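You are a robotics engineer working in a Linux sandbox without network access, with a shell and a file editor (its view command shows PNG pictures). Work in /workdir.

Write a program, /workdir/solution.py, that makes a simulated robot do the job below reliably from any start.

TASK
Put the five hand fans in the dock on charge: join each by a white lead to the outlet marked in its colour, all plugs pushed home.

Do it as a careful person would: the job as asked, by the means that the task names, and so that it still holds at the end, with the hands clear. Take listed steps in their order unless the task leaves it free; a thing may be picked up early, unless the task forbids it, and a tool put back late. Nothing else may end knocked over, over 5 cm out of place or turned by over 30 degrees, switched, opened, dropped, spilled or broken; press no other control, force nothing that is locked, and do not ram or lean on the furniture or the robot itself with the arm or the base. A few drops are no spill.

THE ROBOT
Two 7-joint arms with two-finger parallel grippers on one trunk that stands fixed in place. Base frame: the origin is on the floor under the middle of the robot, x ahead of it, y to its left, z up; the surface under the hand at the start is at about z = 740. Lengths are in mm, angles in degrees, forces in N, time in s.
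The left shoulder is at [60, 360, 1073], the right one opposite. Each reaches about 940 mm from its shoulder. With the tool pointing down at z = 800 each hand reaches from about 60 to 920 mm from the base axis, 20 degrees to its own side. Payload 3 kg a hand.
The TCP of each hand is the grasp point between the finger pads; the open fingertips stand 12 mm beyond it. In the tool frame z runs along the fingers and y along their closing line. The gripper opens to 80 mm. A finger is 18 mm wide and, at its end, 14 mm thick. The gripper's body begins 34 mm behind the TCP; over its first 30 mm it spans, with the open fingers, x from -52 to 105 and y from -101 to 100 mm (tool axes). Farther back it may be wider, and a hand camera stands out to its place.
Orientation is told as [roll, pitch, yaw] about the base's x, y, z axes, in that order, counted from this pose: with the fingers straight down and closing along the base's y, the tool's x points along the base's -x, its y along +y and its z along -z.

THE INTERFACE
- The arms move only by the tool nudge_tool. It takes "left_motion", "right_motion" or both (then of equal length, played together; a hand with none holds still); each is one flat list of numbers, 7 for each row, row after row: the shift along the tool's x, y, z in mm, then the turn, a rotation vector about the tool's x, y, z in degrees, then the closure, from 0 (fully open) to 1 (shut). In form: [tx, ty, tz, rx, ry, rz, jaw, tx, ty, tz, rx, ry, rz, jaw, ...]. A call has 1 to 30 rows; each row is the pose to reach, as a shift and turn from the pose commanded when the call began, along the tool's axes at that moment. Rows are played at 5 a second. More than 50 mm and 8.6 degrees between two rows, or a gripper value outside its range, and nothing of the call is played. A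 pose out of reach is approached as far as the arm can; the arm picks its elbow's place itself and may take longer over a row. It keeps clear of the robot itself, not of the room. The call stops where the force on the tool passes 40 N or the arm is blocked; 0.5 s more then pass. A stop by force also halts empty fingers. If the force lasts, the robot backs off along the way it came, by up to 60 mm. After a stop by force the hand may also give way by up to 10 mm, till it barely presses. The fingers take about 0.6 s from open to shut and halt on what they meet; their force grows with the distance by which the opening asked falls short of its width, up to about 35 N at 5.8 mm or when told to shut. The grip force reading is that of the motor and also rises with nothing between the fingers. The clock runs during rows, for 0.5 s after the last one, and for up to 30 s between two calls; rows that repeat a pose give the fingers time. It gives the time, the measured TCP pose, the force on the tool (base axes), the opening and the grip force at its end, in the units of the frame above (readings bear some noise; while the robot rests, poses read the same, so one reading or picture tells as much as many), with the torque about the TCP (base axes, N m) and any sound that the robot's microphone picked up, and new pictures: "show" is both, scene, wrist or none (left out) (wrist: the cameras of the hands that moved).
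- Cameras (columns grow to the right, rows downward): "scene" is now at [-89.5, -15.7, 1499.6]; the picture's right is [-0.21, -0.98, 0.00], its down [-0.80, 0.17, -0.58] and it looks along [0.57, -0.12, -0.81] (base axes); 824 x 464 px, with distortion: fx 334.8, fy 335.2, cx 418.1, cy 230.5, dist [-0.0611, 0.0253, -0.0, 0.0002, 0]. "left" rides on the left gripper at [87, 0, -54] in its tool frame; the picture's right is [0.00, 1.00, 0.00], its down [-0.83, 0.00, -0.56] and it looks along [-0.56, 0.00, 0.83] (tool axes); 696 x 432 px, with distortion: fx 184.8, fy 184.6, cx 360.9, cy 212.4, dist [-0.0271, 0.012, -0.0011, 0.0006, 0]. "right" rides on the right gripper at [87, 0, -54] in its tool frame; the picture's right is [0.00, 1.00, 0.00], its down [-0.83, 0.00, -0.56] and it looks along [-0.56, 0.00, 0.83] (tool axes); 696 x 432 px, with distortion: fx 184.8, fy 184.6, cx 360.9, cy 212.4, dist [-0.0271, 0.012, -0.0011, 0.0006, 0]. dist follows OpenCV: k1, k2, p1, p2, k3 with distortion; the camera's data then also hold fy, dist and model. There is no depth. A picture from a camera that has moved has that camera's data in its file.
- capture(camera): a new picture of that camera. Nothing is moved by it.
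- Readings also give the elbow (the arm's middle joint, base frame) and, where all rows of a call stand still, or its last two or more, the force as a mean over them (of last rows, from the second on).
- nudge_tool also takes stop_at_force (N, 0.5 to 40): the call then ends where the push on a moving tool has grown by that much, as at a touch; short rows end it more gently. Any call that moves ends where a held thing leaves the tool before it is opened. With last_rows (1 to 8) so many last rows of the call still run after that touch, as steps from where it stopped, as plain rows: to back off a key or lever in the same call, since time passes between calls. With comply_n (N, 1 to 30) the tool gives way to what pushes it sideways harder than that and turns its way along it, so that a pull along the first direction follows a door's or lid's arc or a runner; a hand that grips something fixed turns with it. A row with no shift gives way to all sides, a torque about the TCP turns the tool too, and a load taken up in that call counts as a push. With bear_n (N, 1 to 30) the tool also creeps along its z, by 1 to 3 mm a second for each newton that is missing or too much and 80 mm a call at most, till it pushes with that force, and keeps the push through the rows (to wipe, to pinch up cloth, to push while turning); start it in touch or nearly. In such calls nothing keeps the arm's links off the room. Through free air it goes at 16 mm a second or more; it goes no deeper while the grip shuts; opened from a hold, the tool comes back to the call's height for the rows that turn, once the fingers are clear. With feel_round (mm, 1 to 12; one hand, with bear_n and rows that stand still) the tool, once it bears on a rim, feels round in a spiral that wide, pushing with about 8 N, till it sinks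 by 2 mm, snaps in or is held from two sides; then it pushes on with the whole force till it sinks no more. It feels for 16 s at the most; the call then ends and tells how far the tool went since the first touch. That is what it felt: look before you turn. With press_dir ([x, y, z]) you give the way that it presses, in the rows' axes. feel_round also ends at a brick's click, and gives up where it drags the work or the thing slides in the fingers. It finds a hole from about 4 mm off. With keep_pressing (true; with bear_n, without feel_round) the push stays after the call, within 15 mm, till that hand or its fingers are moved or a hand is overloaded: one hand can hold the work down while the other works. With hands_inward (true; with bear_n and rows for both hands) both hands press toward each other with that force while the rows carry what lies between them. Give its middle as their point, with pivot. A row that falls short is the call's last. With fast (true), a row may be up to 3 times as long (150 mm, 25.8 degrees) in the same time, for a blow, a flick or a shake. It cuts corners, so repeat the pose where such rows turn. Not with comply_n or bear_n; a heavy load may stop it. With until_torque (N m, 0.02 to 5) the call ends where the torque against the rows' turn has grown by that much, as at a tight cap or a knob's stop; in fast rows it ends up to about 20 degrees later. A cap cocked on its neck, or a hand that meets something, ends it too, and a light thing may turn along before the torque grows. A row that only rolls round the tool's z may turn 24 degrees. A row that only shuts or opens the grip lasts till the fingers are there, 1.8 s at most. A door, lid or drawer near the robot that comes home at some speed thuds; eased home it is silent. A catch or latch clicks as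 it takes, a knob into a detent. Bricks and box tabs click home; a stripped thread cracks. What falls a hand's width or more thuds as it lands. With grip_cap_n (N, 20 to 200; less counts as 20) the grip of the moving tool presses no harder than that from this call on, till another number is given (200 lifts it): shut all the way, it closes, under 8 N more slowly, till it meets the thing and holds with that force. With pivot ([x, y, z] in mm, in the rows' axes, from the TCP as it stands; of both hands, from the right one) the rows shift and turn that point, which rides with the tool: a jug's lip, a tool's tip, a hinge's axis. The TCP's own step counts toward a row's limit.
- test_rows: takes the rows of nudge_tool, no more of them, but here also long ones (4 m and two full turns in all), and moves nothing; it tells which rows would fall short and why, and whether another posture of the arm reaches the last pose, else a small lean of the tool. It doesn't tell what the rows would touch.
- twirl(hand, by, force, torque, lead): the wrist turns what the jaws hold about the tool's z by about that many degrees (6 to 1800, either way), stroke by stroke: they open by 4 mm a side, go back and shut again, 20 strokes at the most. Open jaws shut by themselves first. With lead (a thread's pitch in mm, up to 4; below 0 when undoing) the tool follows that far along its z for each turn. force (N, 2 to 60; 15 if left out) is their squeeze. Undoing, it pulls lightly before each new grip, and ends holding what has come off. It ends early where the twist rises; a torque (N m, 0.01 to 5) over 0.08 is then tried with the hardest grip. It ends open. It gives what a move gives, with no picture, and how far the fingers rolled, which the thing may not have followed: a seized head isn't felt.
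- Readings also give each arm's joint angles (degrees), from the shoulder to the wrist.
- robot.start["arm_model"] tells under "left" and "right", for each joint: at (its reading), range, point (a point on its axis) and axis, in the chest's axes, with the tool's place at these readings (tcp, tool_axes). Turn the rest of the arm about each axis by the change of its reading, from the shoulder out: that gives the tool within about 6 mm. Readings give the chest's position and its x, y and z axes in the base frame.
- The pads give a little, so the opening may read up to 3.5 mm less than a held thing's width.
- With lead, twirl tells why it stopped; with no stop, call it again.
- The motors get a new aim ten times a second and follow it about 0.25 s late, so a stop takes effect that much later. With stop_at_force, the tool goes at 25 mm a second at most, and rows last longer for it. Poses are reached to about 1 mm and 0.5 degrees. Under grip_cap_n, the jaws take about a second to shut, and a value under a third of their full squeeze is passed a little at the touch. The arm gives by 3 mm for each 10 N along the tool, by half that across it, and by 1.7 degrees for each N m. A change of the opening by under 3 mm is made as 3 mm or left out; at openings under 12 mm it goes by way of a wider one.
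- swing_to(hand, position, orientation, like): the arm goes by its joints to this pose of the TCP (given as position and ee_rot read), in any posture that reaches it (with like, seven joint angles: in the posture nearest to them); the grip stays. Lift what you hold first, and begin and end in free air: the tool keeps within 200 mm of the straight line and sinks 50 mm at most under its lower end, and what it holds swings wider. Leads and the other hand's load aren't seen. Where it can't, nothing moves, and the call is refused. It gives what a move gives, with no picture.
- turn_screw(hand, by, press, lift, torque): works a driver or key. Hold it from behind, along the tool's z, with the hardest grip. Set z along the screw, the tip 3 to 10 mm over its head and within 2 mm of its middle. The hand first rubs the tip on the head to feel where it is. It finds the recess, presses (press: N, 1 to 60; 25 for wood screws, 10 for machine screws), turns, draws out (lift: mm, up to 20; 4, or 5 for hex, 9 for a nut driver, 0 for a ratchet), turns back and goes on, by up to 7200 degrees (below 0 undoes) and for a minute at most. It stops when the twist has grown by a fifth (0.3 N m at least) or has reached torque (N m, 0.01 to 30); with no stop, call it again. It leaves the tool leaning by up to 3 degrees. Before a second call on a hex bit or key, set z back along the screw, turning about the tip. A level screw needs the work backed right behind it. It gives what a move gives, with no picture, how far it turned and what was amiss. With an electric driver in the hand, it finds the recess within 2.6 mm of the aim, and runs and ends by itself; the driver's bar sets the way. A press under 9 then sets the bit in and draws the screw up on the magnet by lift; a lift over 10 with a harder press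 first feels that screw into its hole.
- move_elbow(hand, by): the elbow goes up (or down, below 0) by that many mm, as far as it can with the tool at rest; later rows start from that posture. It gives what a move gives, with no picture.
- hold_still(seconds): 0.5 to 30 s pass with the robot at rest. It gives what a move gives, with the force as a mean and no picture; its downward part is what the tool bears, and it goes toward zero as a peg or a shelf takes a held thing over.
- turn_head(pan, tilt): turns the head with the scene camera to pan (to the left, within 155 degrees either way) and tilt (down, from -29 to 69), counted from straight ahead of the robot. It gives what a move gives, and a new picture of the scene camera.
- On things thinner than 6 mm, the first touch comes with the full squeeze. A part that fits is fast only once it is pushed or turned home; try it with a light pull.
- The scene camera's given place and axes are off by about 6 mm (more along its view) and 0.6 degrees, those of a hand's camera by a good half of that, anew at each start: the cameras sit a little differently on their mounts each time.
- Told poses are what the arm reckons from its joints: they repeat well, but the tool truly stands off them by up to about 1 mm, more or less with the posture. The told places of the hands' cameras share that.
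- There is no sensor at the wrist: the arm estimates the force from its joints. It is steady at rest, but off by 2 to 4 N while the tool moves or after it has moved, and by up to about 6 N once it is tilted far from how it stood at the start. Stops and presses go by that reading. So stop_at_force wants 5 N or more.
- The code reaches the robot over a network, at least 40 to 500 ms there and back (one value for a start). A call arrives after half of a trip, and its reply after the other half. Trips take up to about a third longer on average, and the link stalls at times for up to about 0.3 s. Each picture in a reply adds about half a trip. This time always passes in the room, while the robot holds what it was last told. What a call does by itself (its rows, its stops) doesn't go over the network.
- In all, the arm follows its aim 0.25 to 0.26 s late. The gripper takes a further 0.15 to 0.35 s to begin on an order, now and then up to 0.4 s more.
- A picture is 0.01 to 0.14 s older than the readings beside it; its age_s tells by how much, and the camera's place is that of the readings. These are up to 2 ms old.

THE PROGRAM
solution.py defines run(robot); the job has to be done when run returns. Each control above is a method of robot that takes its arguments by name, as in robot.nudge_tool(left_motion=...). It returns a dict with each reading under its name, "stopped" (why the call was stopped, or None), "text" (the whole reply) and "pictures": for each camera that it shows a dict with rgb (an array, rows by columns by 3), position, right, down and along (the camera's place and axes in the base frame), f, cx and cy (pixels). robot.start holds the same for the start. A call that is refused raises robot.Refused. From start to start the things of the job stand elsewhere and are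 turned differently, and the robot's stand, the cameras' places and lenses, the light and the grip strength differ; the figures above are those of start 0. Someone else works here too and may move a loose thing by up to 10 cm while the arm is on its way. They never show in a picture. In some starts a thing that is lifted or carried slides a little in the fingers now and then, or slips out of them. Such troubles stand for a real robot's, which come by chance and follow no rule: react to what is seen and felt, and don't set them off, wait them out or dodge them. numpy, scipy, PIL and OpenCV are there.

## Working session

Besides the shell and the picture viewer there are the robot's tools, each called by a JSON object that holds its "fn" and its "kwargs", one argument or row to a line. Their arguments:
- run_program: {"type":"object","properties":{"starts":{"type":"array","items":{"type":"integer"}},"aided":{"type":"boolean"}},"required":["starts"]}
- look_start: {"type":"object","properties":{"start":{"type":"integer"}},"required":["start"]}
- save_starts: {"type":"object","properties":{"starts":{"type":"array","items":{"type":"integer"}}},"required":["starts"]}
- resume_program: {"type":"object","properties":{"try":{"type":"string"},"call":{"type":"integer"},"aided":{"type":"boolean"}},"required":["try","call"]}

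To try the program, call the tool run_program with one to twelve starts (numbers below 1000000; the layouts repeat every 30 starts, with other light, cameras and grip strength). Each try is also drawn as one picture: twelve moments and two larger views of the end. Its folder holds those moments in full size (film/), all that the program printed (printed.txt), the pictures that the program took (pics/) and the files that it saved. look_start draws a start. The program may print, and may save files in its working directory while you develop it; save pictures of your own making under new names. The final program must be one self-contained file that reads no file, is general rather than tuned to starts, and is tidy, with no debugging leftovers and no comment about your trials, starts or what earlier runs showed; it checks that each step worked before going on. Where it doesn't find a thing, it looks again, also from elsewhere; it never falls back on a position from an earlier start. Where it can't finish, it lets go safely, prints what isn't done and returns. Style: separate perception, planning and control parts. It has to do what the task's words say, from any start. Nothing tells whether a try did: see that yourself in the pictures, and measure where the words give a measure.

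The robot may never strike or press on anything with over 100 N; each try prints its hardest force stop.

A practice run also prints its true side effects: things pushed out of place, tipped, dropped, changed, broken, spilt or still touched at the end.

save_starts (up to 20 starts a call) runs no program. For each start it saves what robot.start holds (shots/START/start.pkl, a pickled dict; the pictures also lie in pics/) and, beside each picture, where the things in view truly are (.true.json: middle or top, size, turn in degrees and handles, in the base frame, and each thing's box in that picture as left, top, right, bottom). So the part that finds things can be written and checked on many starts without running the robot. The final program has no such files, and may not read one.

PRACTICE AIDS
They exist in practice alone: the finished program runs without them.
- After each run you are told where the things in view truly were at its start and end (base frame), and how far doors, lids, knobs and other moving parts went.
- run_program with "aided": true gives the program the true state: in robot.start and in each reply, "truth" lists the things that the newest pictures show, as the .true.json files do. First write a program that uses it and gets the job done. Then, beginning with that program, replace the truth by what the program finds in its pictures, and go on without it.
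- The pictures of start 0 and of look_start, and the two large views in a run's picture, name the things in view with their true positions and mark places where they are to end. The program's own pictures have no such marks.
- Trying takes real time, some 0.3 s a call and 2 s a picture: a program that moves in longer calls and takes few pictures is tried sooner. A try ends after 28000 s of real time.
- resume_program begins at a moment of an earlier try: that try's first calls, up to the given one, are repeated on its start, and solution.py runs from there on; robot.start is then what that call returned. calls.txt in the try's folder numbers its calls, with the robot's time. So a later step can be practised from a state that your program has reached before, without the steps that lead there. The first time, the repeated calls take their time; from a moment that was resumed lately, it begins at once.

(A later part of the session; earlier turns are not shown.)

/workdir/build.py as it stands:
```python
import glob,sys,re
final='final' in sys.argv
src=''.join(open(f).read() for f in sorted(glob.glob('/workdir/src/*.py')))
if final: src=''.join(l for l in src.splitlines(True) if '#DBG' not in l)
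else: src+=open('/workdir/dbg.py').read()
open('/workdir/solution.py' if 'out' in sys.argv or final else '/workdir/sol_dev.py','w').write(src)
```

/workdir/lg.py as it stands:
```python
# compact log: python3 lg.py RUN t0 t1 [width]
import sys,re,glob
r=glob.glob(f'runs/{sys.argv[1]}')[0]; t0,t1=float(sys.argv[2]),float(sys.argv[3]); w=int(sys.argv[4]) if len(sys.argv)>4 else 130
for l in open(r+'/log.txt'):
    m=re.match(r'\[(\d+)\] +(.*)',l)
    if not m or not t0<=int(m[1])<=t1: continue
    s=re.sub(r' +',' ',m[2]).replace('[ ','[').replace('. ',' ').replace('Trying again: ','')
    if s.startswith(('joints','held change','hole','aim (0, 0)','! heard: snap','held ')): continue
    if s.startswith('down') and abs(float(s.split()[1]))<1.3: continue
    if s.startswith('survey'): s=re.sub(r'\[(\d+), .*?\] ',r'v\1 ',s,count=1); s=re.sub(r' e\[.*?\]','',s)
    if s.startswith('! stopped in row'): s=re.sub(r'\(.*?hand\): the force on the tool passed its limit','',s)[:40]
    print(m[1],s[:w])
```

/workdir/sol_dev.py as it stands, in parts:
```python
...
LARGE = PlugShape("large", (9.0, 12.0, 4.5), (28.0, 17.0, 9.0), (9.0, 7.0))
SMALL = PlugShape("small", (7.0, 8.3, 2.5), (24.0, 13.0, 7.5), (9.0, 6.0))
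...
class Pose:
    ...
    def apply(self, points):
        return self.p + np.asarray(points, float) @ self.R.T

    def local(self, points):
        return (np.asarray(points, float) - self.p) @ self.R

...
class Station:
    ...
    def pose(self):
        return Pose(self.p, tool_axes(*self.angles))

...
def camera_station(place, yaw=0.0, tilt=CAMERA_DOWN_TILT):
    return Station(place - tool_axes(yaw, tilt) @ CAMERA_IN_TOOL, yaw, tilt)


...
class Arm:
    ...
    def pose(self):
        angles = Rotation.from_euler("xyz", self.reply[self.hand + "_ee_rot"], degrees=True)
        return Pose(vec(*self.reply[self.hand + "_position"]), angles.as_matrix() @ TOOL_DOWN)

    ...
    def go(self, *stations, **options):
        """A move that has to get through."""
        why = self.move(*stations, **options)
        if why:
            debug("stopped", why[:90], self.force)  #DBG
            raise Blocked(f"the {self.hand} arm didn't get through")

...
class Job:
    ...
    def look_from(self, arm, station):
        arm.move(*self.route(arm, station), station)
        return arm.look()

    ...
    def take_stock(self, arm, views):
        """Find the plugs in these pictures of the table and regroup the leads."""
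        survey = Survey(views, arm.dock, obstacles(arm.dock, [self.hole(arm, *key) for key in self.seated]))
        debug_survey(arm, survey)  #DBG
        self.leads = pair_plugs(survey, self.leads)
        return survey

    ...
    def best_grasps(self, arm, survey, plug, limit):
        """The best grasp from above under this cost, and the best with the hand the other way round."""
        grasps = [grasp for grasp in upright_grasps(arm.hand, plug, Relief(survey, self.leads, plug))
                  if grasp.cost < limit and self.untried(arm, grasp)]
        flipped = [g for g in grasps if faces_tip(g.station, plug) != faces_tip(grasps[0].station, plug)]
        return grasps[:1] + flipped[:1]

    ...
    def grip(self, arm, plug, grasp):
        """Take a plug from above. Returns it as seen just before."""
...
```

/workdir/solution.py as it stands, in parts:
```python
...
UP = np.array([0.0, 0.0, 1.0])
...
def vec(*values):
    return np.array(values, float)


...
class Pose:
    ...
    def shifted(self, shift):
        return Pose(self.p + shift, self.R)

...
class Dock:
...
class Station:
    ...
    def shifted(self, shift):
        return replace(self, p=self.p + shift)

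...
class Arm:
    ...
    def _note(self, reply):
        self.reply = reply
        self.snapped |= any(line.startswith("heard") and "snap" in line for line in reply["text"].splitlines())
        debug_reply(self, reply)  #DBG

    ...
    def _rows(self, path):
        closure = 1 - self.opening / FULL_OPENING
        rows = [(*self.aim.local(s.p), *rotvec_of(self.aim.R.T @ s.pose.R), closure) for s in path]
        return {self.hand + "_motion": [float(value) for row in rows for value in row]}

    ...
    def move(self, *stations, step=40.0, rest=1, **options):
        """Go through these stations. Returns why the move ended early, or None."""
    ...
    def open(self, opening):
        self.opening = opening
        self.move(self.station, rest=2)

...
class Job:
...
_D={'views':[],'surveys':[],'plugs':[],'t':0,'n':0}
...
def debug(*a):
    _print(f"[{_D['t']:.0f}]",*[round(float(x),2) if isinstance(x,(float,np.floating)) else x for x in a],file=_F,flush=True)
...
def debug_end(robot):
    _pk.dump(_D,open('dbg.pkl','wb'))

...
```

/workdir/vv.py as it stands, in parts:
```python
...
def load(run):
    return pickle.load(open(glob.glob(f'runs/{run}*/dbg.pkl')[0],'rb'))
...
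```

View /workdir/v/m.png

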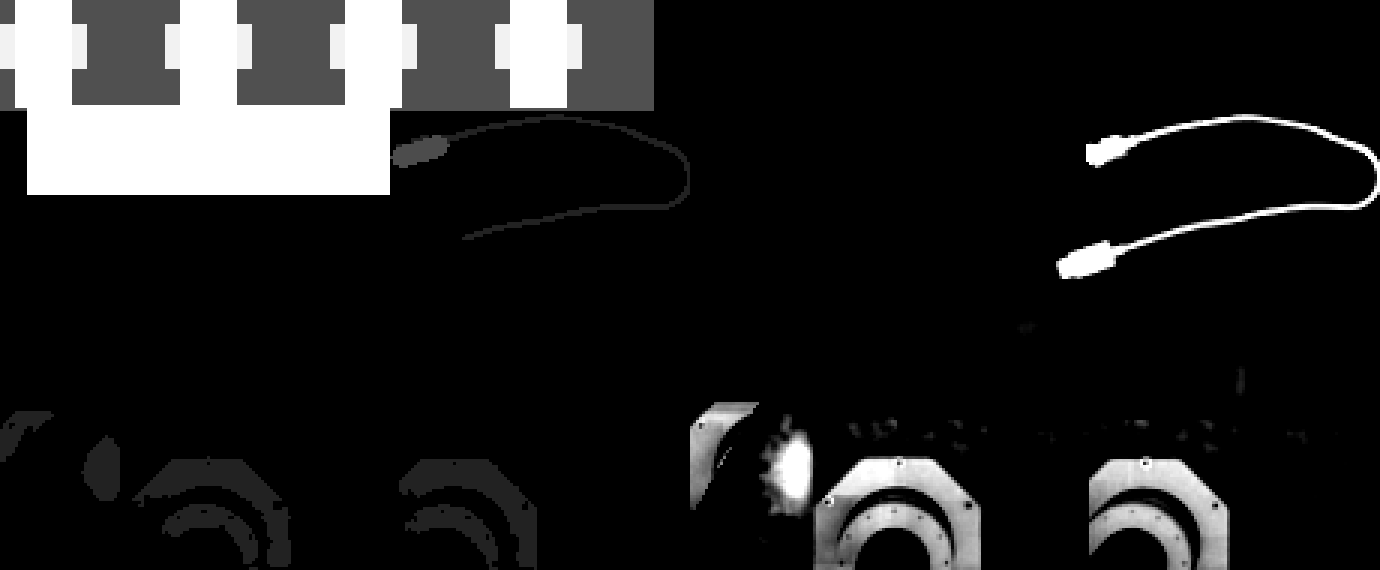

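```bash
cd /workdir && python3 lg.py 047_start26 330 1500 150 | grep -v "push\|aim\|tether\|down\|held\|close\|hole\|lean " | head -120; cat res.py; cat x3.py; cat sc.py
```

```text
345 survey 5 v45 9 plugs; 
345 lane [12.7 45.2 3.8] 0.88
345 leads [-95,162 -130,178 d7c] [-5,175 -42,167 d11c] [-83,-209 -121,-216 d17c] [0,-204 -35,-218 d25c] *[- -105,-3 d17]
345 leaning False 0.0 -0.02 0.49
345 carry large 0.0 [313.9 35.7 752.9] [18.1 0 0 ] [277.8 39.6 744.2] 15.0
367 grip 16.2
379 caged 51 l[280 39 744.] h-164 r0 p0 s0.84 e[0 -0.3 0.8] tilt94
384 grip 16.2
384 transfer 0 6 [-130 50 -34.]
413 after 53
413 FAN 1 -168.0
433 survey 6 v54 8 plugs; 
433 leads [-84,-208 -121,-214 d17c] [0,-203 -36,-217 d17c] *[-95,163 -129,179 d4c] [-5,176 -43,168 d15c]
433 leaning True 0.01 -0.02 0.47
451 grip 12.2
451 transfer 0 4 [-130 143 -34.]
459 scene 4 [-85 236 412.] [-91 244 81.] 2
463 scene 5 [-146 106 412.] [-129 160 80.] 7
464 scene 6 [-146 106 342.] [-139 139 9.] 3
467 scene 7 [-45 107 251.] [-100 160 -18.] 61
494 after 61
512 survey 7 v62 7 plugs; 
512 lane [12.2 155.1 -13.7] 0.87
512 leads [-84,-208 -121,-214 d13c] [0,-203 -36,-217 d15c] [-51,158 -85,172 d115] *[- -79,127 d19]
512 leaning False 0.01 0.0 0.48
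512 carry large 0.0 [339.6 168 753.3] [-166.4 0 0 ] [277.5 175.1 744.6] -30.0
537 grip 16.2
539 ! left hand out of reach, approached as far as the arm can: row 8 (row 8: joint 4 at its end (1 is at the shoulder); short by 20.0 mm and 0.0 degrees)
539 stopped out of reach [2 -0.4 -1.3]
539 SETBACK the left arm didn't get through.
540 ! left hand out of reach, approached as far as the arm can: row 1 (row 1: joint 4 at its end (1 is at the shoulder); short by 17.0 mm and 0.0 degrees)
570 survey 8 v68 6 plugs; l[320 166 751.] h-166 r4 p-15 s0.70 tilt74
570 lane [15.5 160.5 -19.7] 0.85
570 leads [0,-203 -36,-216 d12c] [-84,-208 -121,-214 d16c] *[- -101,171 d26] [- -99,125 d60]
570 leaning False 0.02 -0.01 0.46
570 scrape large [316.8 199.9 761.3] [-97.7 30 0 ] [1.9 13.9 -0 ]
615 survey 9 v74 7 plugs; l[319 165 750.] h-165 r4 p-17 s0.71 tilt72 / s[333 175 744.] h-171 r0 p0 s0.50 tilt90
615 lane [15.5 164.3 -19.5] 0.85
615 leads [0,-203 -36,-217 d10c] [-84,-208 -121,-214 d15c] *[- -99,187 d20] [- -100,125 d60]
615 leaning True 0.03 -0.0 0.47
636 grip 16.2
636 transfer 0 6 [-130 77 -34.]
645 ease [-100 -15 0.] [-55.9, -38.1, 105.1, 168.0, -2.1, -23.2, 63.1]
676 ! left hand out of reach, approached as far as the arm can: row 4 (row 4: the arm would meet the robot's body; short by 9.0 mm and 0.0 degrees)
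676 after 81
676 FAN 3 -168.0
677 ! left hand out of reach, approached as far as the arm can: row 1 (row 1: the arm would meet the robot's body; short by 38.0 mm and 0.0 degrees)
677 withdraw failed [352.7 129.9 870.1] [-63.0, 90.2, 81.1, 171.5, -139.1, 101.5, 104.8]
678 ! left hand out of reach, approached as far as the arm can: row 1 (row 1: the arm would meet the robot's body; short by 32.0 mm and 7.0 degrees)
678 withdraw failed [352.7 129.9 870.1] [-63.0, 90.2, 81.1, 171.5, -139.1, 101.5, 104.7]
697 survey 10 v82 6 plugs; l[297 125 747.] h179 r7 p-14 s0.83 tilt77 / s[295 165 747.] h-172 r90 p-0 s0.73 tilt90
697 leads *[-83,-209 -121,-215 d17c] [0,-203 -35,-218 d28c] [-124,125 -122,85 d116]
697 leaning True 0.01 -0.01 0.48
714 grip 12.2
714 transfer 0 4 [-130 -142.9 -34 ]
722 scene 8 [-86 -283 412.] [-57 -400 47.] 13
726 scene 9 [-131 -101 412.] [-115 -211 43.] 10
728 scene 10 [-131 -101 342.] [-122 -184 -11.] 14
731 scene 11 [-36 -105 251.] [0 0 14.] 1
754 after 89
771 survey 11 v90 5 plugs; l[297 125 746.] h178 r7 p-14 s0.84 tilt77 / s[295 165 747.] h-173 r90 p-0 s0.72 tilt90 / l[336 -143 749.] h-173 r90 p0 s0.70 ti
771 lane [17 -166.1 -20.8] 0.88
771 leads [0,-204 -35,-218 d18c] [-124,125 -122,85 d89] *[- -84,-182 d27]
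771 leaning False 89.97 0.0 0.48
771 carry large 0.0 [335.5 -143.3 755.4] [7.4 0 0 ] [277.8 9.6 744.2] -15.0
790 grip 8.4
804 caged 96 l[284 8 744.] h150 r0 p-0 s0.72 e[0.1 -0.4 1.8] tilt84
822 survey 12 v97 5 plugs; l[297 125 746.] h179 r7 p-14 s0.84 tilt77 / s[295 165 747.] h-172 r90 p-0 s0.73 tilt90
822 lane [14.7 -159.7 -12.4] 0.91
822 leads [0,-204 -35,-218 d24c] [-124,125 -122,85 d88] *[- -136,-32 d16]
822 leaning False 0.04 -0.07 0.49
822 carry large 0.0 [283.3 7.3 752.9] [-32.2 0 0 ] [277.8 -20.4 744.2] -15.0
842 grip 16.2
857 caged 103 l[276 -21 744.] h160 r0 p-0 s0.77 e[-0.5 -0.5 -0.2] tilt90
860 grip 16.5
860 transfer 0 6 [-130 -127 -34.]
886 after 105
886 FAN 0 -168.0
902 survey 13 v106 4 plugs; l[297 126 747.] h179 r2 p-12 s0.81 tilt77 / s[295 166 747.] h-172 r90 p-0 s0.78 tilt90
902 leads [0,-203 -36,-217 d14c] *[-124,126 -122,85 d88]
902 leaning False 89.99 -0.02 0.47
902 carry small 0.0 [294.7 166.2 754.6] [7.8 0 0 ] [307.5 235.1 743.9] -0.0
921 grip 6.7
929 caged 112 s[309 234 747.] h177 r90 p-0 s0.53 e[-0.8 -0.1 0.5] tilt90
948 survey 14 v113 4 plugs; l[308 128 748.] h-167 r1 p-15 s0.81 tilt74 / s[309 234 747.] h176 r74 p-1 s0.81 tilt90
948 leads [0,-203 -36,-217 d14c] *[-110,193 -111,88 d92]
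948 leaning False 73.57 -0.6 -0.17
948 carry small 0.0 [309.1 234 754.5] [-4.5 0 0 ] [277.5 175.1 743.9] -0.0
968 grip 6.7
978 caged 119 s[297 173 747.] h-167 r90 p-0 s0.66 e[-1.5 -0.2 -0.4] tilt90
998 survey 15 v120 4 plugs; l[304 124 747.] h-177 r0 p-14 s0.82 tilt75 / s[298 173 747.] h-167 r90 p-0 s0.78 tilt90
998 leads [0,-203 -36,-217 d13c] *[-121,132 -115,84 d96]
998 leaning False 89.97 -0.01 0.47
998 spread large 0.0 [3.4 0 0 ] [90 0 0.] [319.5 265.1 743.9] [319.4 -119.9 744.6]
1015 grip 16.2
1025 ! heard: pop
1054 survey 16 v126 5 plugs; l[317 -116 748.] h-83 r1 p-21 s0.84 tilt71 / s[370 229 747.] h162 r13 p-4 s0.60 tilt87
1054 leads [0,-203 -36,-217 d14c] *[-48,210 -101,-155 d38c] [-49,189 - d60]
1054 leaning False 0.0 -0.04 0.53
1054 carry small 2.5 [379.2 256.9 753.3] [-144.5 0 0 ] [367.5 280.1 743.9] -105.0
1076 grip 12.2
1086 caged 132 None
1108 survey 17 v133 5 plugs; s[353 247 747.] h133 r4 p-14 s0.78 tilt75 / l[316 -95 748.] h-66 r2 p-21 s0.78 tilt71 / s[361 267 748.] h39 r5 p-10 s0.68 tilt
1108 leads [0,-203 -36,-217 d13c] [-66,206 - d60] *[-58,227 -103,-135 d34c]
1108 leaning False 4.89 -9.96 1.96
1108 carry small 0.0 [360.9 267.5 755.9] [-141.4 0 0 ] [397.5 280.1 743.9] -105.0
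1130 grip 13.6
1141 caged 139 s[397 279 744.] h62 r0 p0 s0.85 e[-0 -0.7 1.1] tilt84
1144 grip 12.2
1144 transfer 0 4 [-130 270.1 -34 ]
1153 scene 12 [-72 90 412.] [-88 34 51.] 25
1158 scene 13 [-120 307 412.] [-98 169 69.] 43
1159 scene 14 [-120 308 342.] [-91 168 3.] 36
1162 scene 15 [-29 272 251.] [-89 151 -14.] 59
1183 after 141
1200 survey 18 v142 4 plugs; s[348 213 747.] h-174 r90 p-0 s0.80 tilt90
1200 lane [13.3 136.1 47.2] 0.6
1200 leads [0,-203 -36,-217 d14c] [-71,173 - d60] *[- -77,127 d47]
1200 leaning False 0.0 -0.02 0.47
1200 scrape large [353.6 171.4 761.3] [17.4 30 0 ] [-13.4 -4.2 -0 ]
# python3 res.py RUN k fan S|L x,y seated(e.g. S2,L2,S1) [all] -> solution.py that goes on before survey k; prints the call to resume from
import sys,pickle,os,numpy as np
run,k,fan,shape,xy,seated=sys.argv[1:7]; k=int(k)
D=pickle.load(open(f'runs/{run}/dbg.pkl','rb')); os.system('python3 build.py out')
st={}
for s in D['surveys']:
    v=D['views'][s['views'][-1]]; st[v['hand']]=(v['mount'].tolist(),[np.array(a).tolist() for a in s['dock']])
v=D['views'][D['surveys'][k]['views'][0]]; t=v['t']
calls=[l.split() for l in open(f'runs/{run}/calls.txt')]
call=[c for c in calls if float(c[1])<=t+0.06 and c[3]=='nudge_tool'][-1]
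open('solution.py','a').write(f'''

def run(robot):
    J=Job(robot)
    for h,(m,d) in {st}.items():
        a=J.arms[h]; a.mount=np.array(m); a.dock=Dock(Pose(np.array(d[0]),np.array(d[1])),np.array(d[2]),np.array(d[3]),d[4])
    arm=J.working=J.arms['{v['hand']}']; 
    for a in J.arms.values(): a.dock.edge=-168.0
    sh={{'S':SMALL,'L':LARGE}}; fan={fan}; shape=sh['{shape}']
    J.seated={{(sh[s[0]],int(s[1])) for s in '{seated}'.split(',') if len(s)==2}}
    try:
        S=Survey(J.survey_views(arm,SURVEY_PLACES),arm.dock,obstacles(arm.dock,[J.hole(arm,*key) for key in J.seated]))
        J.leads=pair_plugs(S,[]); at=arm.dock.frame.apply(({xy},-30))
        J.lead=min(J.leads,key=lambda l:min(np.linalg.norm(p.pose.p-at) for p in l.plugs))
        if shape is LARGE:
            p=min(S.plugs,key=lambda p:np.linalg.norm(p.pose.p-at))
            J.lead=Lead(large=p if np.linalg.norm(p.pose.p-at)<25 else None,socket=arm.dock.sockets[fan]); J.leads=[l for l in J.leads if l.small]+[J.lead]
        ok=J.seat(fan,shape)
        _print('ok',ok,'setbacks',_D['n'])
    finally: debug_end(robot)
''')
print('call',call)
# experiment: map light pushes round the first small plug's hole
import subprocess
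subprocess.run(['python3','build.py','out'])
s=open('solution.py').read()
s+='''

class Done(Exception): pass
def plug_in(self, arm, held, hole):
    shape, dock = held.shape, arm.dock
    view = arm.look()
    held, hole = self.check_hold(arm, view, held), self.check_hole(arm, view, shape, hole)
    def mouth(x, y, tilt):
        return insertion_station(hole + dock.frame.R @ (x, y, 0), held, dock, 0, INSERTION_TILT[shape] + tilt)
    arm.close_in(mouth(0, 0, 0), (22, 9))
    for x,y in ((0,0),(-1.2,0),(1.2,0),(0,1.2),(0,-1.2),(-2.4,0),(2.4,0),(-1.2,-1.2),(-1.2,1.2),(0,0)):
        m=mouth(x,y,0); m0=mouth(0,0,0)
        target = arm.close_in(m, (4, 2.5)); f0=arm.force; seq=[]
        for z in np.arange(0.5,-9,-1.2):
            arm.move(target.at_height(m.p[2]+z),step=2,rest=1)
            d=arm.pose.p-m0.p; F=arm.force-f0
            seq.append(f"{d[2]:.1f}/{F[2]:.0f}")
            if F[2]>17 or d[2]<-3 or arm.snapped: break
        debug("X",x,y,' '.join(seq),'end',d,F,arm.snapped,arm.width)
        if arm.snapped: raise Done
        arm.go(arm.station.at_height(m.p[2]+4), step=3, rest=0)
    v=arm.look(); self.check_hold(arm,v,held); debug("X",[(x['name'],x['centre'],x['tilt']) for x in v.truth if x['name']=='small plug' and x['centre'][2]>770 or 'green' in x['name']])
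    raise Done
Job.plug_in=plug_in
def run(robot):
    job=Job(robot)
    try: job.work()
    except Done: pass
    debug_end(robot)
'''
open('solution.py','w').write(s)
# sc.py RUN cols scale crop ids: logged scene pictures
from vv import *
D=load(sys.argv[1]); cols=int(sys.argv[2]); sc=float(sys.argv[3]); x0,y0,x1,y1=map(int,sys.argv[4].split(',')); ims=[]
for i in map(int,sys.argv[5:]):
    t,j=D['scenes'][i]; im=cv2.resize(cv2.imdecode(j,1)[y0:y1,x0:x1],None,fx=sc,fy=sc,interpolation=cv2.INTER_CUBIC); cv2.putText(im,f"{i} t{t:.0f}",(3,16),0,.6,(255,0,0),2); ims.append(im)
ims+=[ims[0]*0]*(-len(ims)%cols); save('v/m.png',np.vstack([np.hstack(ims[i:i+cols]) for i in range(0,len(ims),cols)]))
```

```bash
cd /workdir && cat d22.py d9.py; python3 d22.py 047_start26,6,220 047_start26,7,170 047_start26,8,170 047_start26,13,170 && cp v/m.png v/m1.png; python3 sc.py 047_start26 2 2 200,60,560,360 4 5 6 7
```

```text
from vv import *
def sheet(run,k,y0,y1,x0=-190,x1=50,s=0.6):
    D=load(run); e=D['surveys'][k]; d=e['dock']; dock=Dock(Pose(d[0],d[1]),d[2],d[3],d[4]); vs=[view_of(D,i) for i in e['views']]
    g=plane_grid(dock.frame,np.arange(x1,x0,-s),np.arange(y1,y0,-s),-31); im=np.zeros(g.shape,np.float32); best=np.full(g.shape[:2],np.inf)
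    for v in vs:
        r=v.camera.p-g; c=np.where(v.sees(g),(r**2).sum(2)/r[...,2],np.inf); b=c<best; best[b]=c[b]; im[b]=v.sample(g)[b]
    im=im.astype(np.uint8); cv2.putText(im,f"{run} {k}",(3,16),0,.6,(255,0,0),2); return im
if __name__=='__main__':
    ims=[sheet(r,int(k),float(y)-150,float(y)+150) for r,k,y in (a.split(',') for a in sys.argv[1:])]
    c=min(3,len(ims)); ims+=[ims[0]*0]*(-len(ims)%c); save('v/m.png',np.vstack([np.hstack(ims[i:i+c]) for i in range(0,len(ims),c)]))
# d9.py RUN k1 k2.. : rectified survey pictures side by side
from vv import *
D=load(sys.argv[1]); ims=[]
y0,y1=(float(a) for a in sys.argv[2].split(','))
for k in map(int,sys.argv[3:]):
    e=D['surveys'][k]; d=e['dock']; dock=Dock(Pose(d[0],d[1]),d[2],d[3],d[4]); vs=[view_of(D,i) for i in e['views']]
    g=plane_grid(dock.frame,np.arange(170,-200,-1.),np.arange(y1,y0,-1.),-31); im=np.zeros(g.shape,np.float32); best=np.full(g.shape[:2],np.inf)
    for v in vs:
        r=v.camera.p-g; c=np.where(v.sees(g),(r**2).sum(2)/r[...,2],np.inf); b=c<best; best[b]=c[b]; im[b]=v.sample(g)[b]
    im=im.astype(np.uint8); cv2.putText(im,f"{k} t{e['t']:.0f}",(3,16),0,.6,(255,0,0),2); ims.append(im)
c=max(1,int(1300/(y1-y0))); c=min(c,len(ims)); ims+=[ims[0]*0]*(-len(ims)%c); save('v/m.png',np.vstack([np.hstack(ims[i:i+c]) for i in range(0,len(ims),c)]))
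```

View /workdir/v/m1.png

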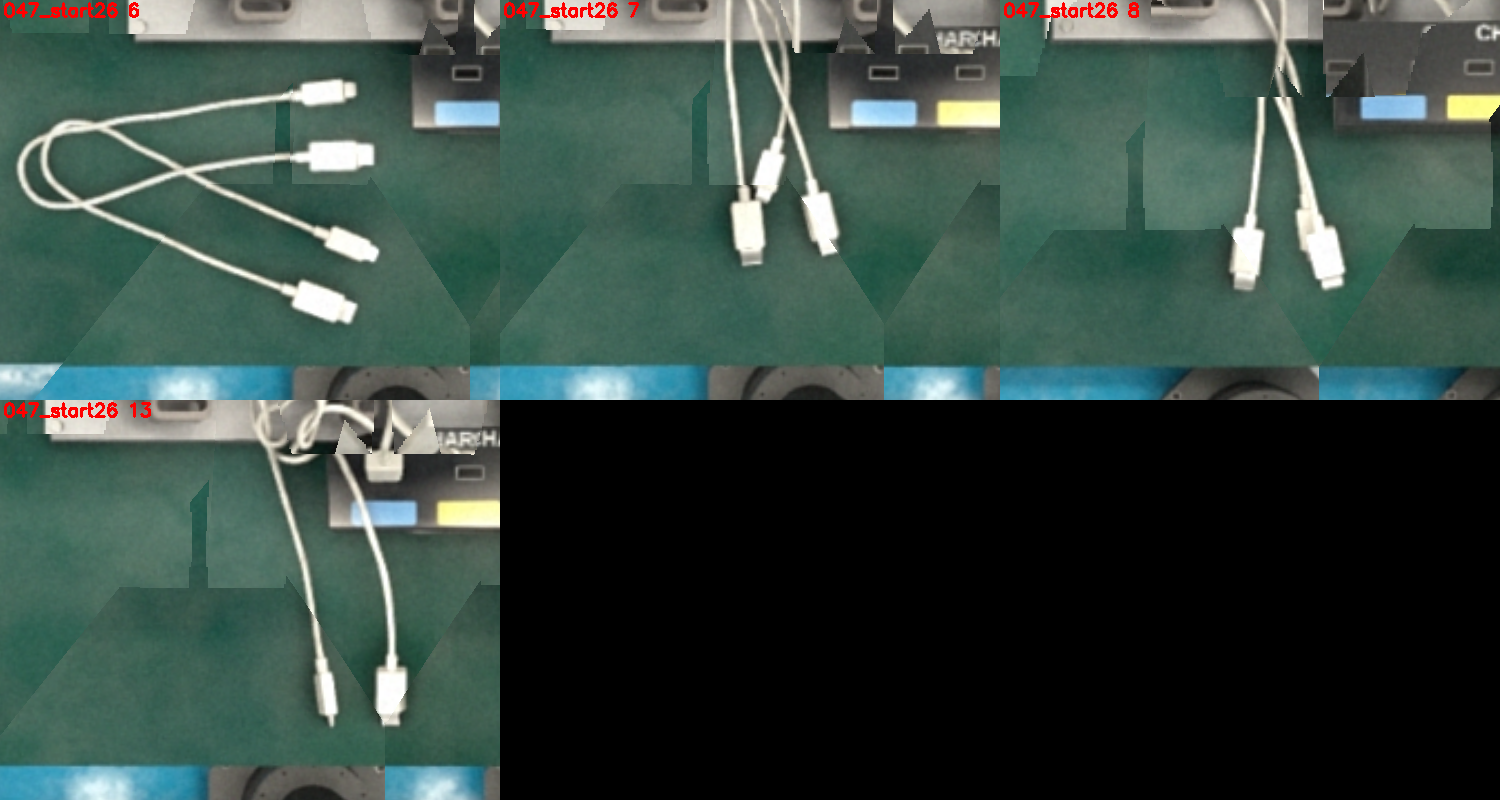

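View /workdir/v/m.png

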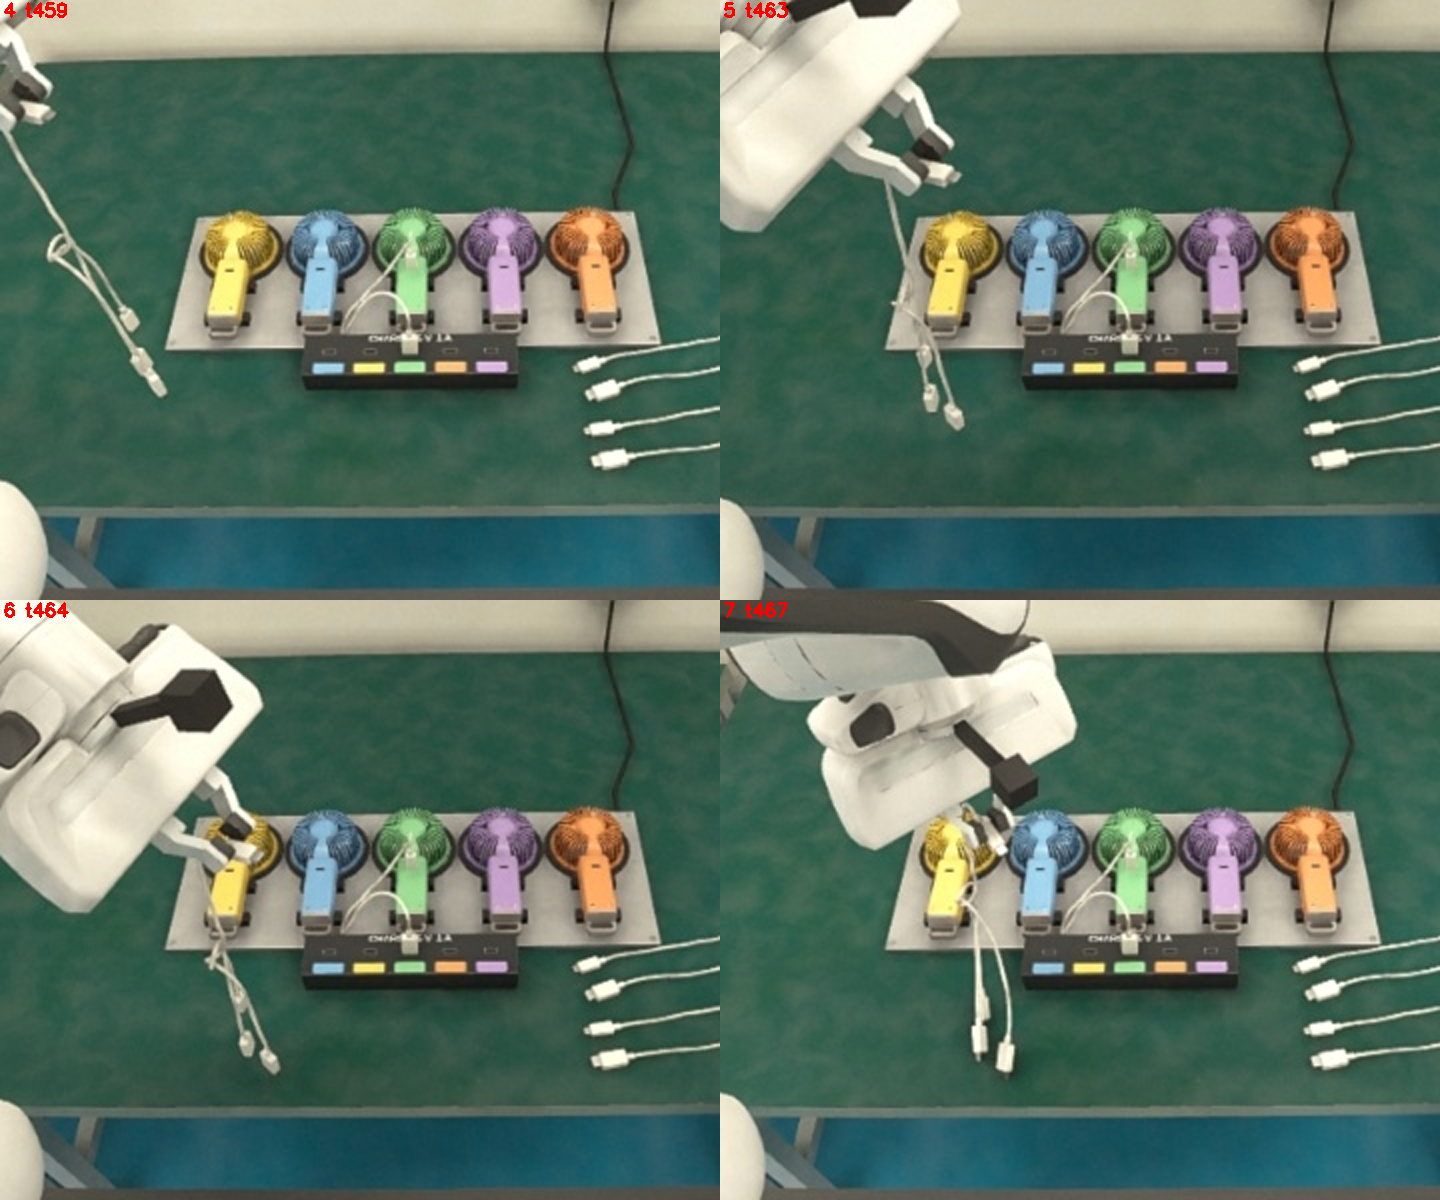

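```bash
cd /workdir && cat dbg.py; awk '$2>448 && $2<470' runs/047_start26/calls.txt; sed -n 1,149p src/a_base.py
```

```text
import pickle as _pk, sys as _sys, time as _tm
np.set_printoptions(precision=1,suppress=True,linewidth=200)
_D={'views':[],'surveys':[],'plugs':[],'t':0,'n':0}
_F=open('log.txt','w') if __name__!='sol_dev' else _sys.stdout
_print=print
def debug(*a):
    _print(f"[{_D['t']:.0f}]",*[round(float(x),2) if isinstance(x,(float,np.floating)) else x for x in a],file=_F,flush=True)
def debug_reply(arm,r):
    _D['t']=r['t']
    ex=[l for l in r['text'].split('\n') if not l.startswith(('left_','right_','chest','head','t:','stops so','pictures','left joints','right joints')) and 'joints allow' not in l and 'changed by as much as was asked' not in l]
    if ex: debug('   !',' | '.join(ex)[:150])
def debug_view(arm,r,v):
    p=dict(r['pictures'][arm.hand]); p['rgb']=cv2.imencode('.png',p['rgb'])[1]
    v.no=len(_D['views']); v.truth=r.get('truth'); _D['views'].append(dict(pic=p,hand=arm.hand,tool=(v.tool.p,v.tool.R),opening=v.opening,mount=arm.mount,truth=r.get('truth'),t=_D['t']))
def _cmp(views,p):
    T=[x for v in views for x in (v.truth or []) if 'plug' in x['name']]
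    s=f"{p.shape.name[0]}{p.pose.p.round()} h{heading(p.axis):.0f} r{p.roll:.0f} p{p.pitch:.0f} s{p.score:.2f}"
    if T:
        x=min(T,key=lambda x:np.linalg.norm(x['centre']-p.pose.p)); e=x['centre']-p.pose.p
        s+=f" e{p.pose.local(x['centre'])} tilt{x['tilt']}" if x['name'][0]==p.shape.name[0] and np.linalg.norm(e)<9 else ' FALSE'
    return s
def debug_survey(arm,S):
    d=S.dock; _D['surveys'].append(dict(views=[v.no for v in S.views],dock=(d.frame.p,d.frame.R,d.outlets,d.sockets,d.outlet_of_fan),t=_D['t']))
    odd=[s for p in S.plugs for s in [_cmp(S.views,p)] if 'FALSE' in s or p.score<.6 or p.roll>10 or abs(p.pitch)>3]
    debug('survey',len(_D['surveys'])-1,[v.no for v in S.views],len(S.plugs),'plugs;',' / '.join(odd))
def debug_plug(tag,v,p):
    if p is None: return debug(tag,v.no,None)
    _D['plugs'].append((tag,v.no,p.shape.name,p.pose.p.copy(),p.pose.R.copy(),p.score)); debug(tag,v.no,_cmp([v],p))
def debug_leads(J):
    f=lambda p:'-' if p is None else '%d,%d'%tuple(J.working.dock.frame.local(p.pose.p)[:2])
    debug('  leads',*[f"{'*' if l is J.lead else ''}[{f(l.small)} {f(l.large)} d{l.doubt:.0f}{'' if l.cord is None else 'c'}]" for l in J.leads])
def debug_after(J,arm):
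    v=arm.look(); debug('after',v.no)
def debug_final(J):
    arm=J.working; v=J.dock_views(arm,arm.dock.frame.apply((0,110*arm.side,0)))[-1]
    debug('final',v.no)
def debug_end(robot):
    _pk.dump(_D,open('dbg.pkl','wb'))

if __name__!='sol_dev':
    def print(*a): _D['n']+=1; debug('SETBACK',*a)
def debug_scene(J):
    r=J.robot.capture(camera='scene'); T=[x for x in r.get('truth') or [] if x['name']=='large plug']
    _D.setdefault('scenes',[]).append((_D['t'],cv2.imencode('.jpg',r['pictures']['scene']['rgb'])[1]))
    if T and J.lead.large:
        x=min(T,key=lambda x:np.linalg.norm((x['centre']-J.working.pose.p)[:2])-.5*x['centre'][2]); debug('scene',len(_D['scenes'])-1,J.working.dock.frame.local(J.working.pose.p).round(),J.working.dock.frame.local(x['centre']).round(),x['tilt'])
249 449.0 s nudge_tool
250 450.7 s nudge_tool
251 450.8 s test_rows
252 452.1 s nudge_tool
253 456.7 s nudge_tool
254 459.0 s nudge_tool
255 459.1 s capture
256 462.6 s nudge_tool
257 462.8 s capture
258 464.5 s nudge_tool
259 464.7 s capture
260 467.2 s nudge_tool
261 467.3 s capture
"""Put five hand fans on charge: join each to the outlet of its colour with a white lead.

Parts: shapes of things, perception, planning, control, and the job itself.
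Lengths are in mm, angles in degrees, forces in N; points are in the base frame.
"""
import contextlib
import copy
import itertools
from dataclasses import dataclass, replace
from functools import cached_property, lru_cache

import cv2
import numpy as np
from scipy import ndimage, sparse
from scipy.linalg import block_diag
from scipy.optimize import least_squares, linear_sum_assignment
from scipy.sparse.csgraph import dijkstra
from scipy.spatial.transform import Rotation


# ============================================================================
# Geometry and the shapes of things
# ============================================================================

UP = np.array([0.0, 0.0, 1.0])
SIDE = {"left": 1, "right": -1}
SHOULDER = np.array([60.0, 360.0, 1073.0])      # the left one
TOOL_DOWN = np.diag([-1.0, 1.0, -1.0])
CAMERA_IN_TOOL = np.array([87.0, 0.0, -54.0])
CAMERA_DOWN_TILT = -34.0     # tool tilt at which the wrist camera looks straight down
FULL_OPENING = 80.0

# The dock's frame: origin on top of the hub at its middle outlet, x toward the fans, y along the rows.
ROW = np.arange(2, -3, -1)
OUTLET_PITCH, FAN_PITCH = 45.0, 110.0
HUB_HEIGHT, PLATE_HEIGHT = 34.0, 8.0
LABEL_X, LABEL_SIZE = -21.0, (13.0, 33.0)
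RIM_SIZE = (6.2, 13.6)
SOCKET_X, SOCKET_Z, SOCKET_SIZE = 117.0, 6.5, (3.3, 9.0)
# Boxes round the hub, the plate, and each fan's loop, handle, cradle and head.
DOCK_BOXES = [((-29, -120, -HUB_HEIGHT), (28, 120, 1)), ((26, -296, -HUB_HEIGHT), (240, 296, PLATE_HEIGHT - HUB_HEIGHT))]
DOCK_BOXES += [((x0, k * FAN_PITCH - half, -HUB_HEIGHT), (x1, k * FAN_PITCH + half, top)) for k in ROW
               for x0, x1, half, top in ((29, 52, 17, 4), (50, 130, 18, 9), (54, 81, 27, -7), (127, 226, 52, 17))]
CORD_LENGTH, CORD_RADIUS = 350.0, 2.0


def rounded_bar(start, end, width, thickness, radius):
    angles = np.radians(np.arange(15, 360, 30))
    y = np.sign(np.cos(angles)) * (width / 2 - radius) + 1.03 * radius * np.cos(angles)
    z = np.sign(np.sin(angles)) * (thickness / 2 - radius) + 1.03 * radius * np.sin(angles)
    return np.array([(x, a, b) for x in (start, end) for a, b in zip(y, z)])


@dataclass(frozen=True)
class PlugShape:
    """Length, width and thickness of the metal tip and of the body; length and width of the cord's sleeve."""
    name: str
    tip: tuple
    body: tuple
    sleeve: tuple

    @property
    def length(self):
        return self.tip[0] + self.body[0] + self.sleeve[0]

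    @cached_property
    def parts(self):
        """Corners of tip, body and sleeve in the plug's frame: x toward the tip, y across its width."""
        front = self.length / 2
        neck, back = front - self.tip[0], self.sleeve[0] - front
        return [rounded_bar(neck, front, *self.tip[1:], 0.6), rounded_bar(back, neck, *self.body[1:], 1.8),
                rounded_bar(-front, back, self.sleeve[1], self.sleeve[1], self.sleeve[1] / 2)]


LARGE = PlugShape("large", (9.0, 12.0, 4.5), (28.0, 17.0, 9.0), (9.0, 7.0))
SMALL = PlugShape("small", (7.0, 8.3, 2.5), (24.0, 13.0, 7.5), (9.0, 6.0))


def vec(*values):
    return np.array(values, float)


def unit(v):
    return np.asarray(v, float) / np.linalg.norm(v)


def turn(*rotvec):
    return Rotation.from_rotvec(rotvec, degrees=True).as_matrix()


def rotvec_of(matrix):
    return Rotation.from_matrix(matrix).as_rotvec(degrees=True)


def wrap(angle):
    return (angle + 180.0) % 360.0 - 180.0


def heading(v):
    return np.degrees(np.arctan2(v[1], v[0]))


def direction(angle):
    return vec(np.cos(np.radians(angle)), np.sin(np.radians(angle)), 0.0)


def box_corners(low, high):
    return np.array(list(itertools.product(*zip(low, high))), float)


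def tool_axes(yaw=0.0, tilt=0.0, roll=0.0):
    """Fingers down, then swung forward by tilt (the camera's side goes low), sideways by roll, and turned by yaw."""
    return Rotation.from_euler("yxz", (-tilt, roll, yaw), degrees=True).as_matrix() @ TOOL_DOWN


@dataclass
class Pose:
    p: np.ndarray
    R: np.ndarray

    def apply(self, points):
        return self.p + np.asarray(points, float) @ self.R.T

    def local(self, points):
        return (np.asarray(points, float) - self.p) @ self.R

    def __matmul__(self, other):
        return Pose(self.apply(other.p), self.R @ other.R)

    def inverse(self):
        return Pose(-self.p @ self.R, self.R.T)

    def shifted(self, shift):
        return Pose(self.p + shift, self.R)

    def nudged(self, change):
        """Shifted by change[:3] along, and turned by change[3:] about, its own axes."""
        return Pose(self.apply(change[:3]), self.R @ turn(*change[3:]))


def finger_hulls(opening):
    """Convex pieces of both fingers, in tool axes."""
    sections = [(12, 9, 0, 14), (-4, 9, 0, 15), (-16, 11, 4, 27), (-34, 13, 6, 34)]
    hulls = []
    for side in (1, -1):
        rings = [[(sx * x, side * (opening / 2 + y), z) for sx in (1, -1) for y in (inner, outer)]
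                 for z, x, inner, outer in sections]
        hulls += [np.array(a + b, float) for a, b in zip(rings, rings[1:])]
    return hulls
```

```bash
cd /workdir
cat > xl.py <<'EOF'
# helper: build an experiment solution. xl.make(RUN, body) ; body gets J (with docks), robot
import pickle,os,numpy as np
def make(run,body,extra=''):
    D=pickle.load(open(f'runs/{run}/dbg.pkl','rb')); os.system('python3 build.py out'); st={}
    for s in D['surveys']:
        v=D['views'][s['views'][-1]]; st[v['hand']]=(v['mount'].tolist(),[np.array(a).tolist() for a in s['dock']])
    body='\n'.join('        '+l for l in body.strip('\n').split('\n'))
    open('solution.py','a').write(f'''
{extra}
def snap(robot,tag=''):
    r=robot.capture(camera='scene'); _D.setdefault('scenes',[]).append((_D['t'],cv2.imencode('.jpg',r['pictures']['scene']['rgb'])[1]))
    debug('snap',len(_D['scenes'])-1,tag); return r.get('truth')
def run(robot):
    J=Job(robot)
    for h,(m,d) in {st}.items():
        a=J.arms[h]; a.mount=np.array(m); a.dock=Dock(Pose(np.array(d[0]),np.array(d[1])),np.array(d[2]),np.array(d[3]),d[4]); a.dock.edge=-168.0
    L,R=J.arms['left'],J.arms['right']; dock=L.dock
    try:
{body}
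    finally: debug_end(robot)
''')
EOF
cat > x4.py <<'EOF'
import xl
xl.make('047_start26','''
J.working=L; L.opening=0.0; snap(robot)
s=L.station.shifted(80*UP); L.move(s); snap(robot)
def shake(way,n):
    path=[s.shifted(way*(-1)**k) for k in range(n)]+[s]*4
    L._note(robot.nudge_tool(**L._rows(path),fast=True)); L.station=s; L.aim=s.pose; debug(L.reply['stopped'],L.width); robot.hold_still(seconds=1.5); snap(robot)
for w in ((0,0,60),(0,0,70),(0,70,0),(50,0,50)): shake(vec(*w),20)
''')
EOF
python3 x4.py
```

```text
(no output)
```

{"fn": "resume_program", "kwargs": {
  "try": "047_start26",
  "call": 256,
  "aided": true
}}

```text
start 26: the program ran to its end; ended at 497 s after 15 calls; force stops 0; side effects: charging lead2 b is still touched; picture: runs/048_start26/film.png
truly, at the start (base frame, mm): white lead middle [380.0, 321.0, 745.0]; large plug middle [377.0, 209.0, 744.0], turned -178.0 degrees; small plug middle [415.0, 217.0, 744.0], turned -174.0 degrees; white lead middle [351.0, 312.0, 743.0]; large plug middle [290.0, 220.0, 744.0], turned 160.0 degrees; small plug middle [325.0, 203.0, 744.0], turned 157.0 degrees; white lead middle [261.0, -14.0, 742.0]; large plug middle [294.0, 92.0, 744.0], turned -27.0 degrees; small plug middle [328.0, 75.0, 744.0], turned -27.0 degrees; white lead middle [429.0, -277.0, 742.0]; large plug middle [385.0, -178.0, 744.0], turned 20.0 degrees; small plug middle [420.0, -165.0, 744.0], turned 20.0 degrees; white lead middle [336.0, -281.0, 742.0]; large plug middle [299.0, -176.0, 744.0], turned 10.0 degrees; small plug middle [336.0, -169.0, 744.0], turned 10.0 degrees; orange hand fan middle [547.0, -180.0, 769.0], turned -90.0 degrees
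truly, at the end (base frame, mm): white lead middle [166.0, 177.0, 1069.0]; large plug middle [70.0, 177.0, 989.0], turned 8.0 degrees; small plug middle [128.0, 179.0, 983.0], turned -20.0 degrees; white lead middle [197.0, 165.0, 1129.0]; large plug middle [77.0, 158.0, 993.0], turned -102.0 degrees; small plug middle [272.0, 140.0, 1257.0], turned 157.0 degrees; white lead middle [487.0, 76.0, 797.0]; large plug middle [420.0, 40.0, 788.0], turned -90.0 degrees; small plug middle [538.0, 40.0, 794.0], turned 90.0 degrees; white lead middle [429.0, -277.0, 742.0]; large plug middle [385.0, -178.0, 744.0], turned 20.0 degrees; small plug middle [420.0, -165.0, 744.0], turned 20.0 degrees; white lead middle [336.0, -281.0, 742.0]; large plug middle [299.0, -176.0, 744.0], turned 10.0 degrees; small plug middle [336.0, -169.0, 744.0], turned 10.0 degrees
```

```bash
cd /workdir && cat runs/048_start26/log.txt; python3 sc.py 048_start26 3 1.3 150,20,520,464 0 1 2 3 4 5
```

```text
[0] snap 0 
[464] snap 1 
[469] None 12.2
[469] snap 2 
[478] None 12.2
[478] snap 3 
[486] None 12.2
[486] snap 4 
[495] None 12.2
[495] snap 5 
```

View /workdir/v/m.png

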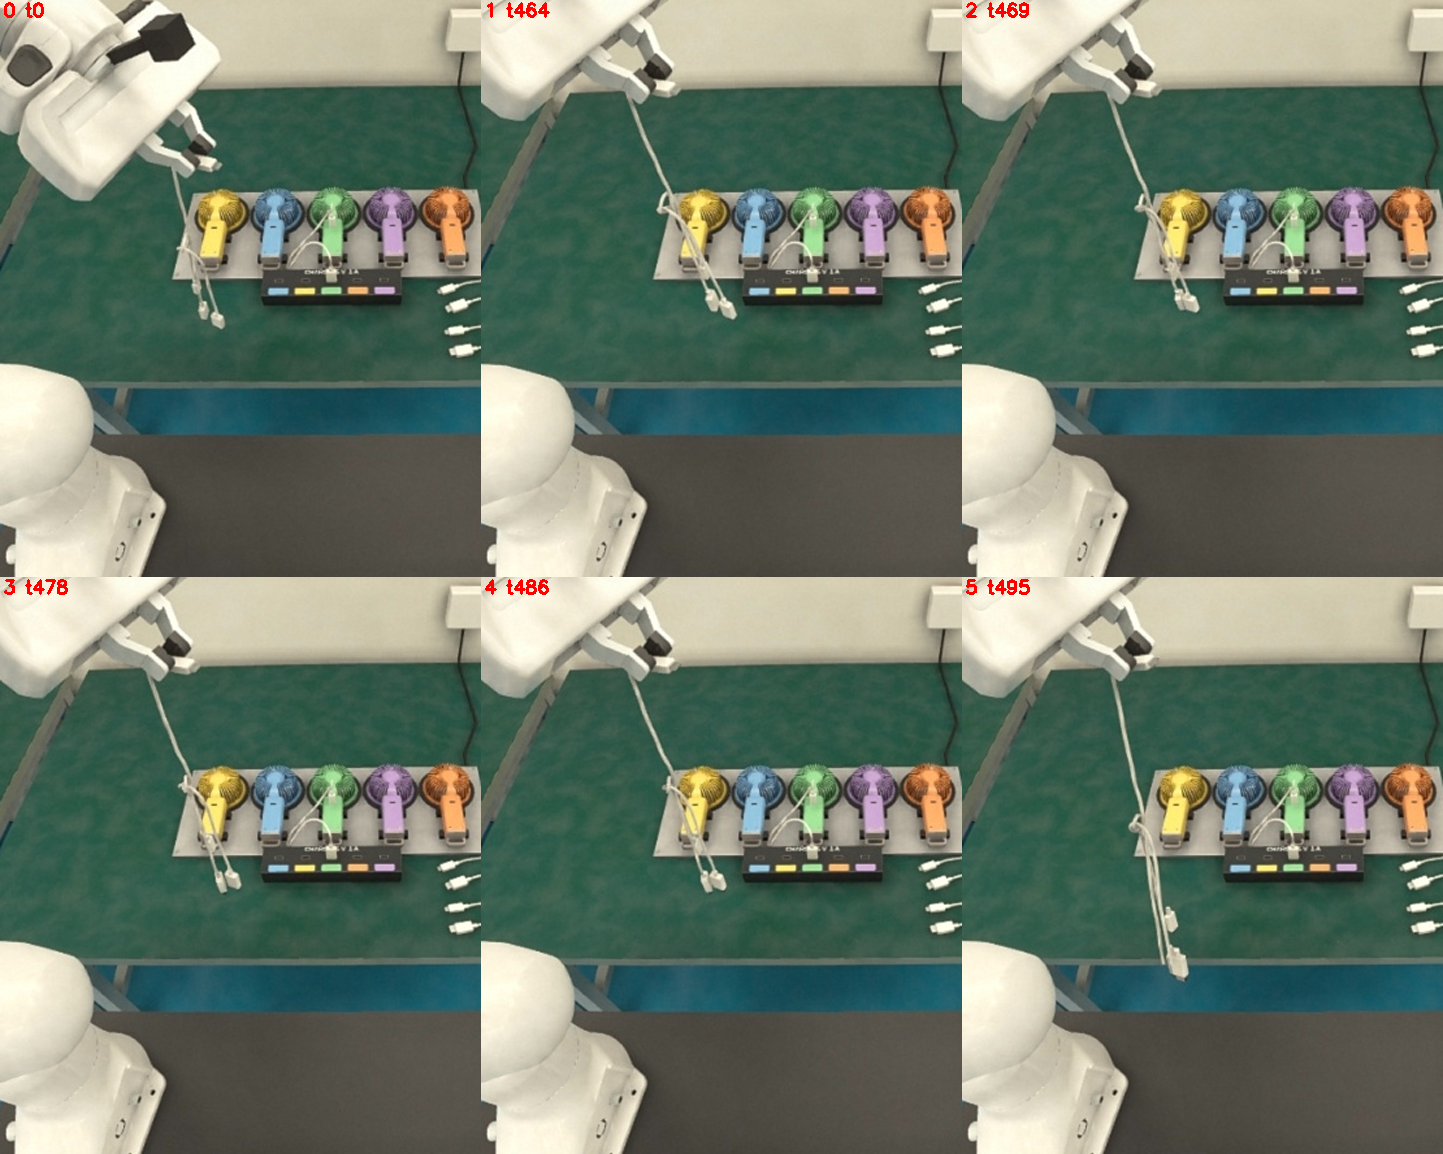

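```bash
cd /workdir && cat > x4.py <<'EOF'
import xl
xl.make('047_start26','''
J.working=L; L.opening=0.0; J.seated={(SMALL,2),(LARGE,2)}
s=L.station; debug(s)
def at(st,x,y,h): return replace(st,p=dock.frame.apply((x,y,h-34)))
s=replace(s,yaw=-90.0)
L.go(at(s,-110,-10,450),rest=8,step=16); snap(robot)
L.go(at(s,-110,-10,400),at(s,-110,70,360),at(s,-110,200,250),at(s,-110,330,100),step=16); snap(robot)
views=[J.look_from(R,camera_station(dock.frame.apply(p),dock.yaw)) for p in ((-120,-60,200),(-60,-20,200),(-140,20,200))]
S=J.take_stock(R,views); debug([(p.shape.name,dock.frame.local(p.pose.p)) for p in S.plugs])
plug=min([p for p in S.plugs if p.shape is SMALL],key=lambda p:abs(dock.frame.local(p.pose.p)[1]))
G=J.best_grasps(R,S,plug,99); debug([(g.cost,g.station) for g in G]); J.working=R
J.grip(R,plug,G[0]); snap(robot)
r=R.station; R.go(r.shifted(100*UP),step=16)
y0=dock.frame.local(R.station.p)[1]
for y in np.arange(y0-30,-480,-30):
    why=R.move(at(R.station,-110,y,140),step=10,stop_at_force=10.0); debug(y,why,R.force,L.reply is None,R.reply['left_contact_force'],R.width); snap(robot)
    if why: break
''')
EOF
python3 x4.py
```

```text
(no output)
```

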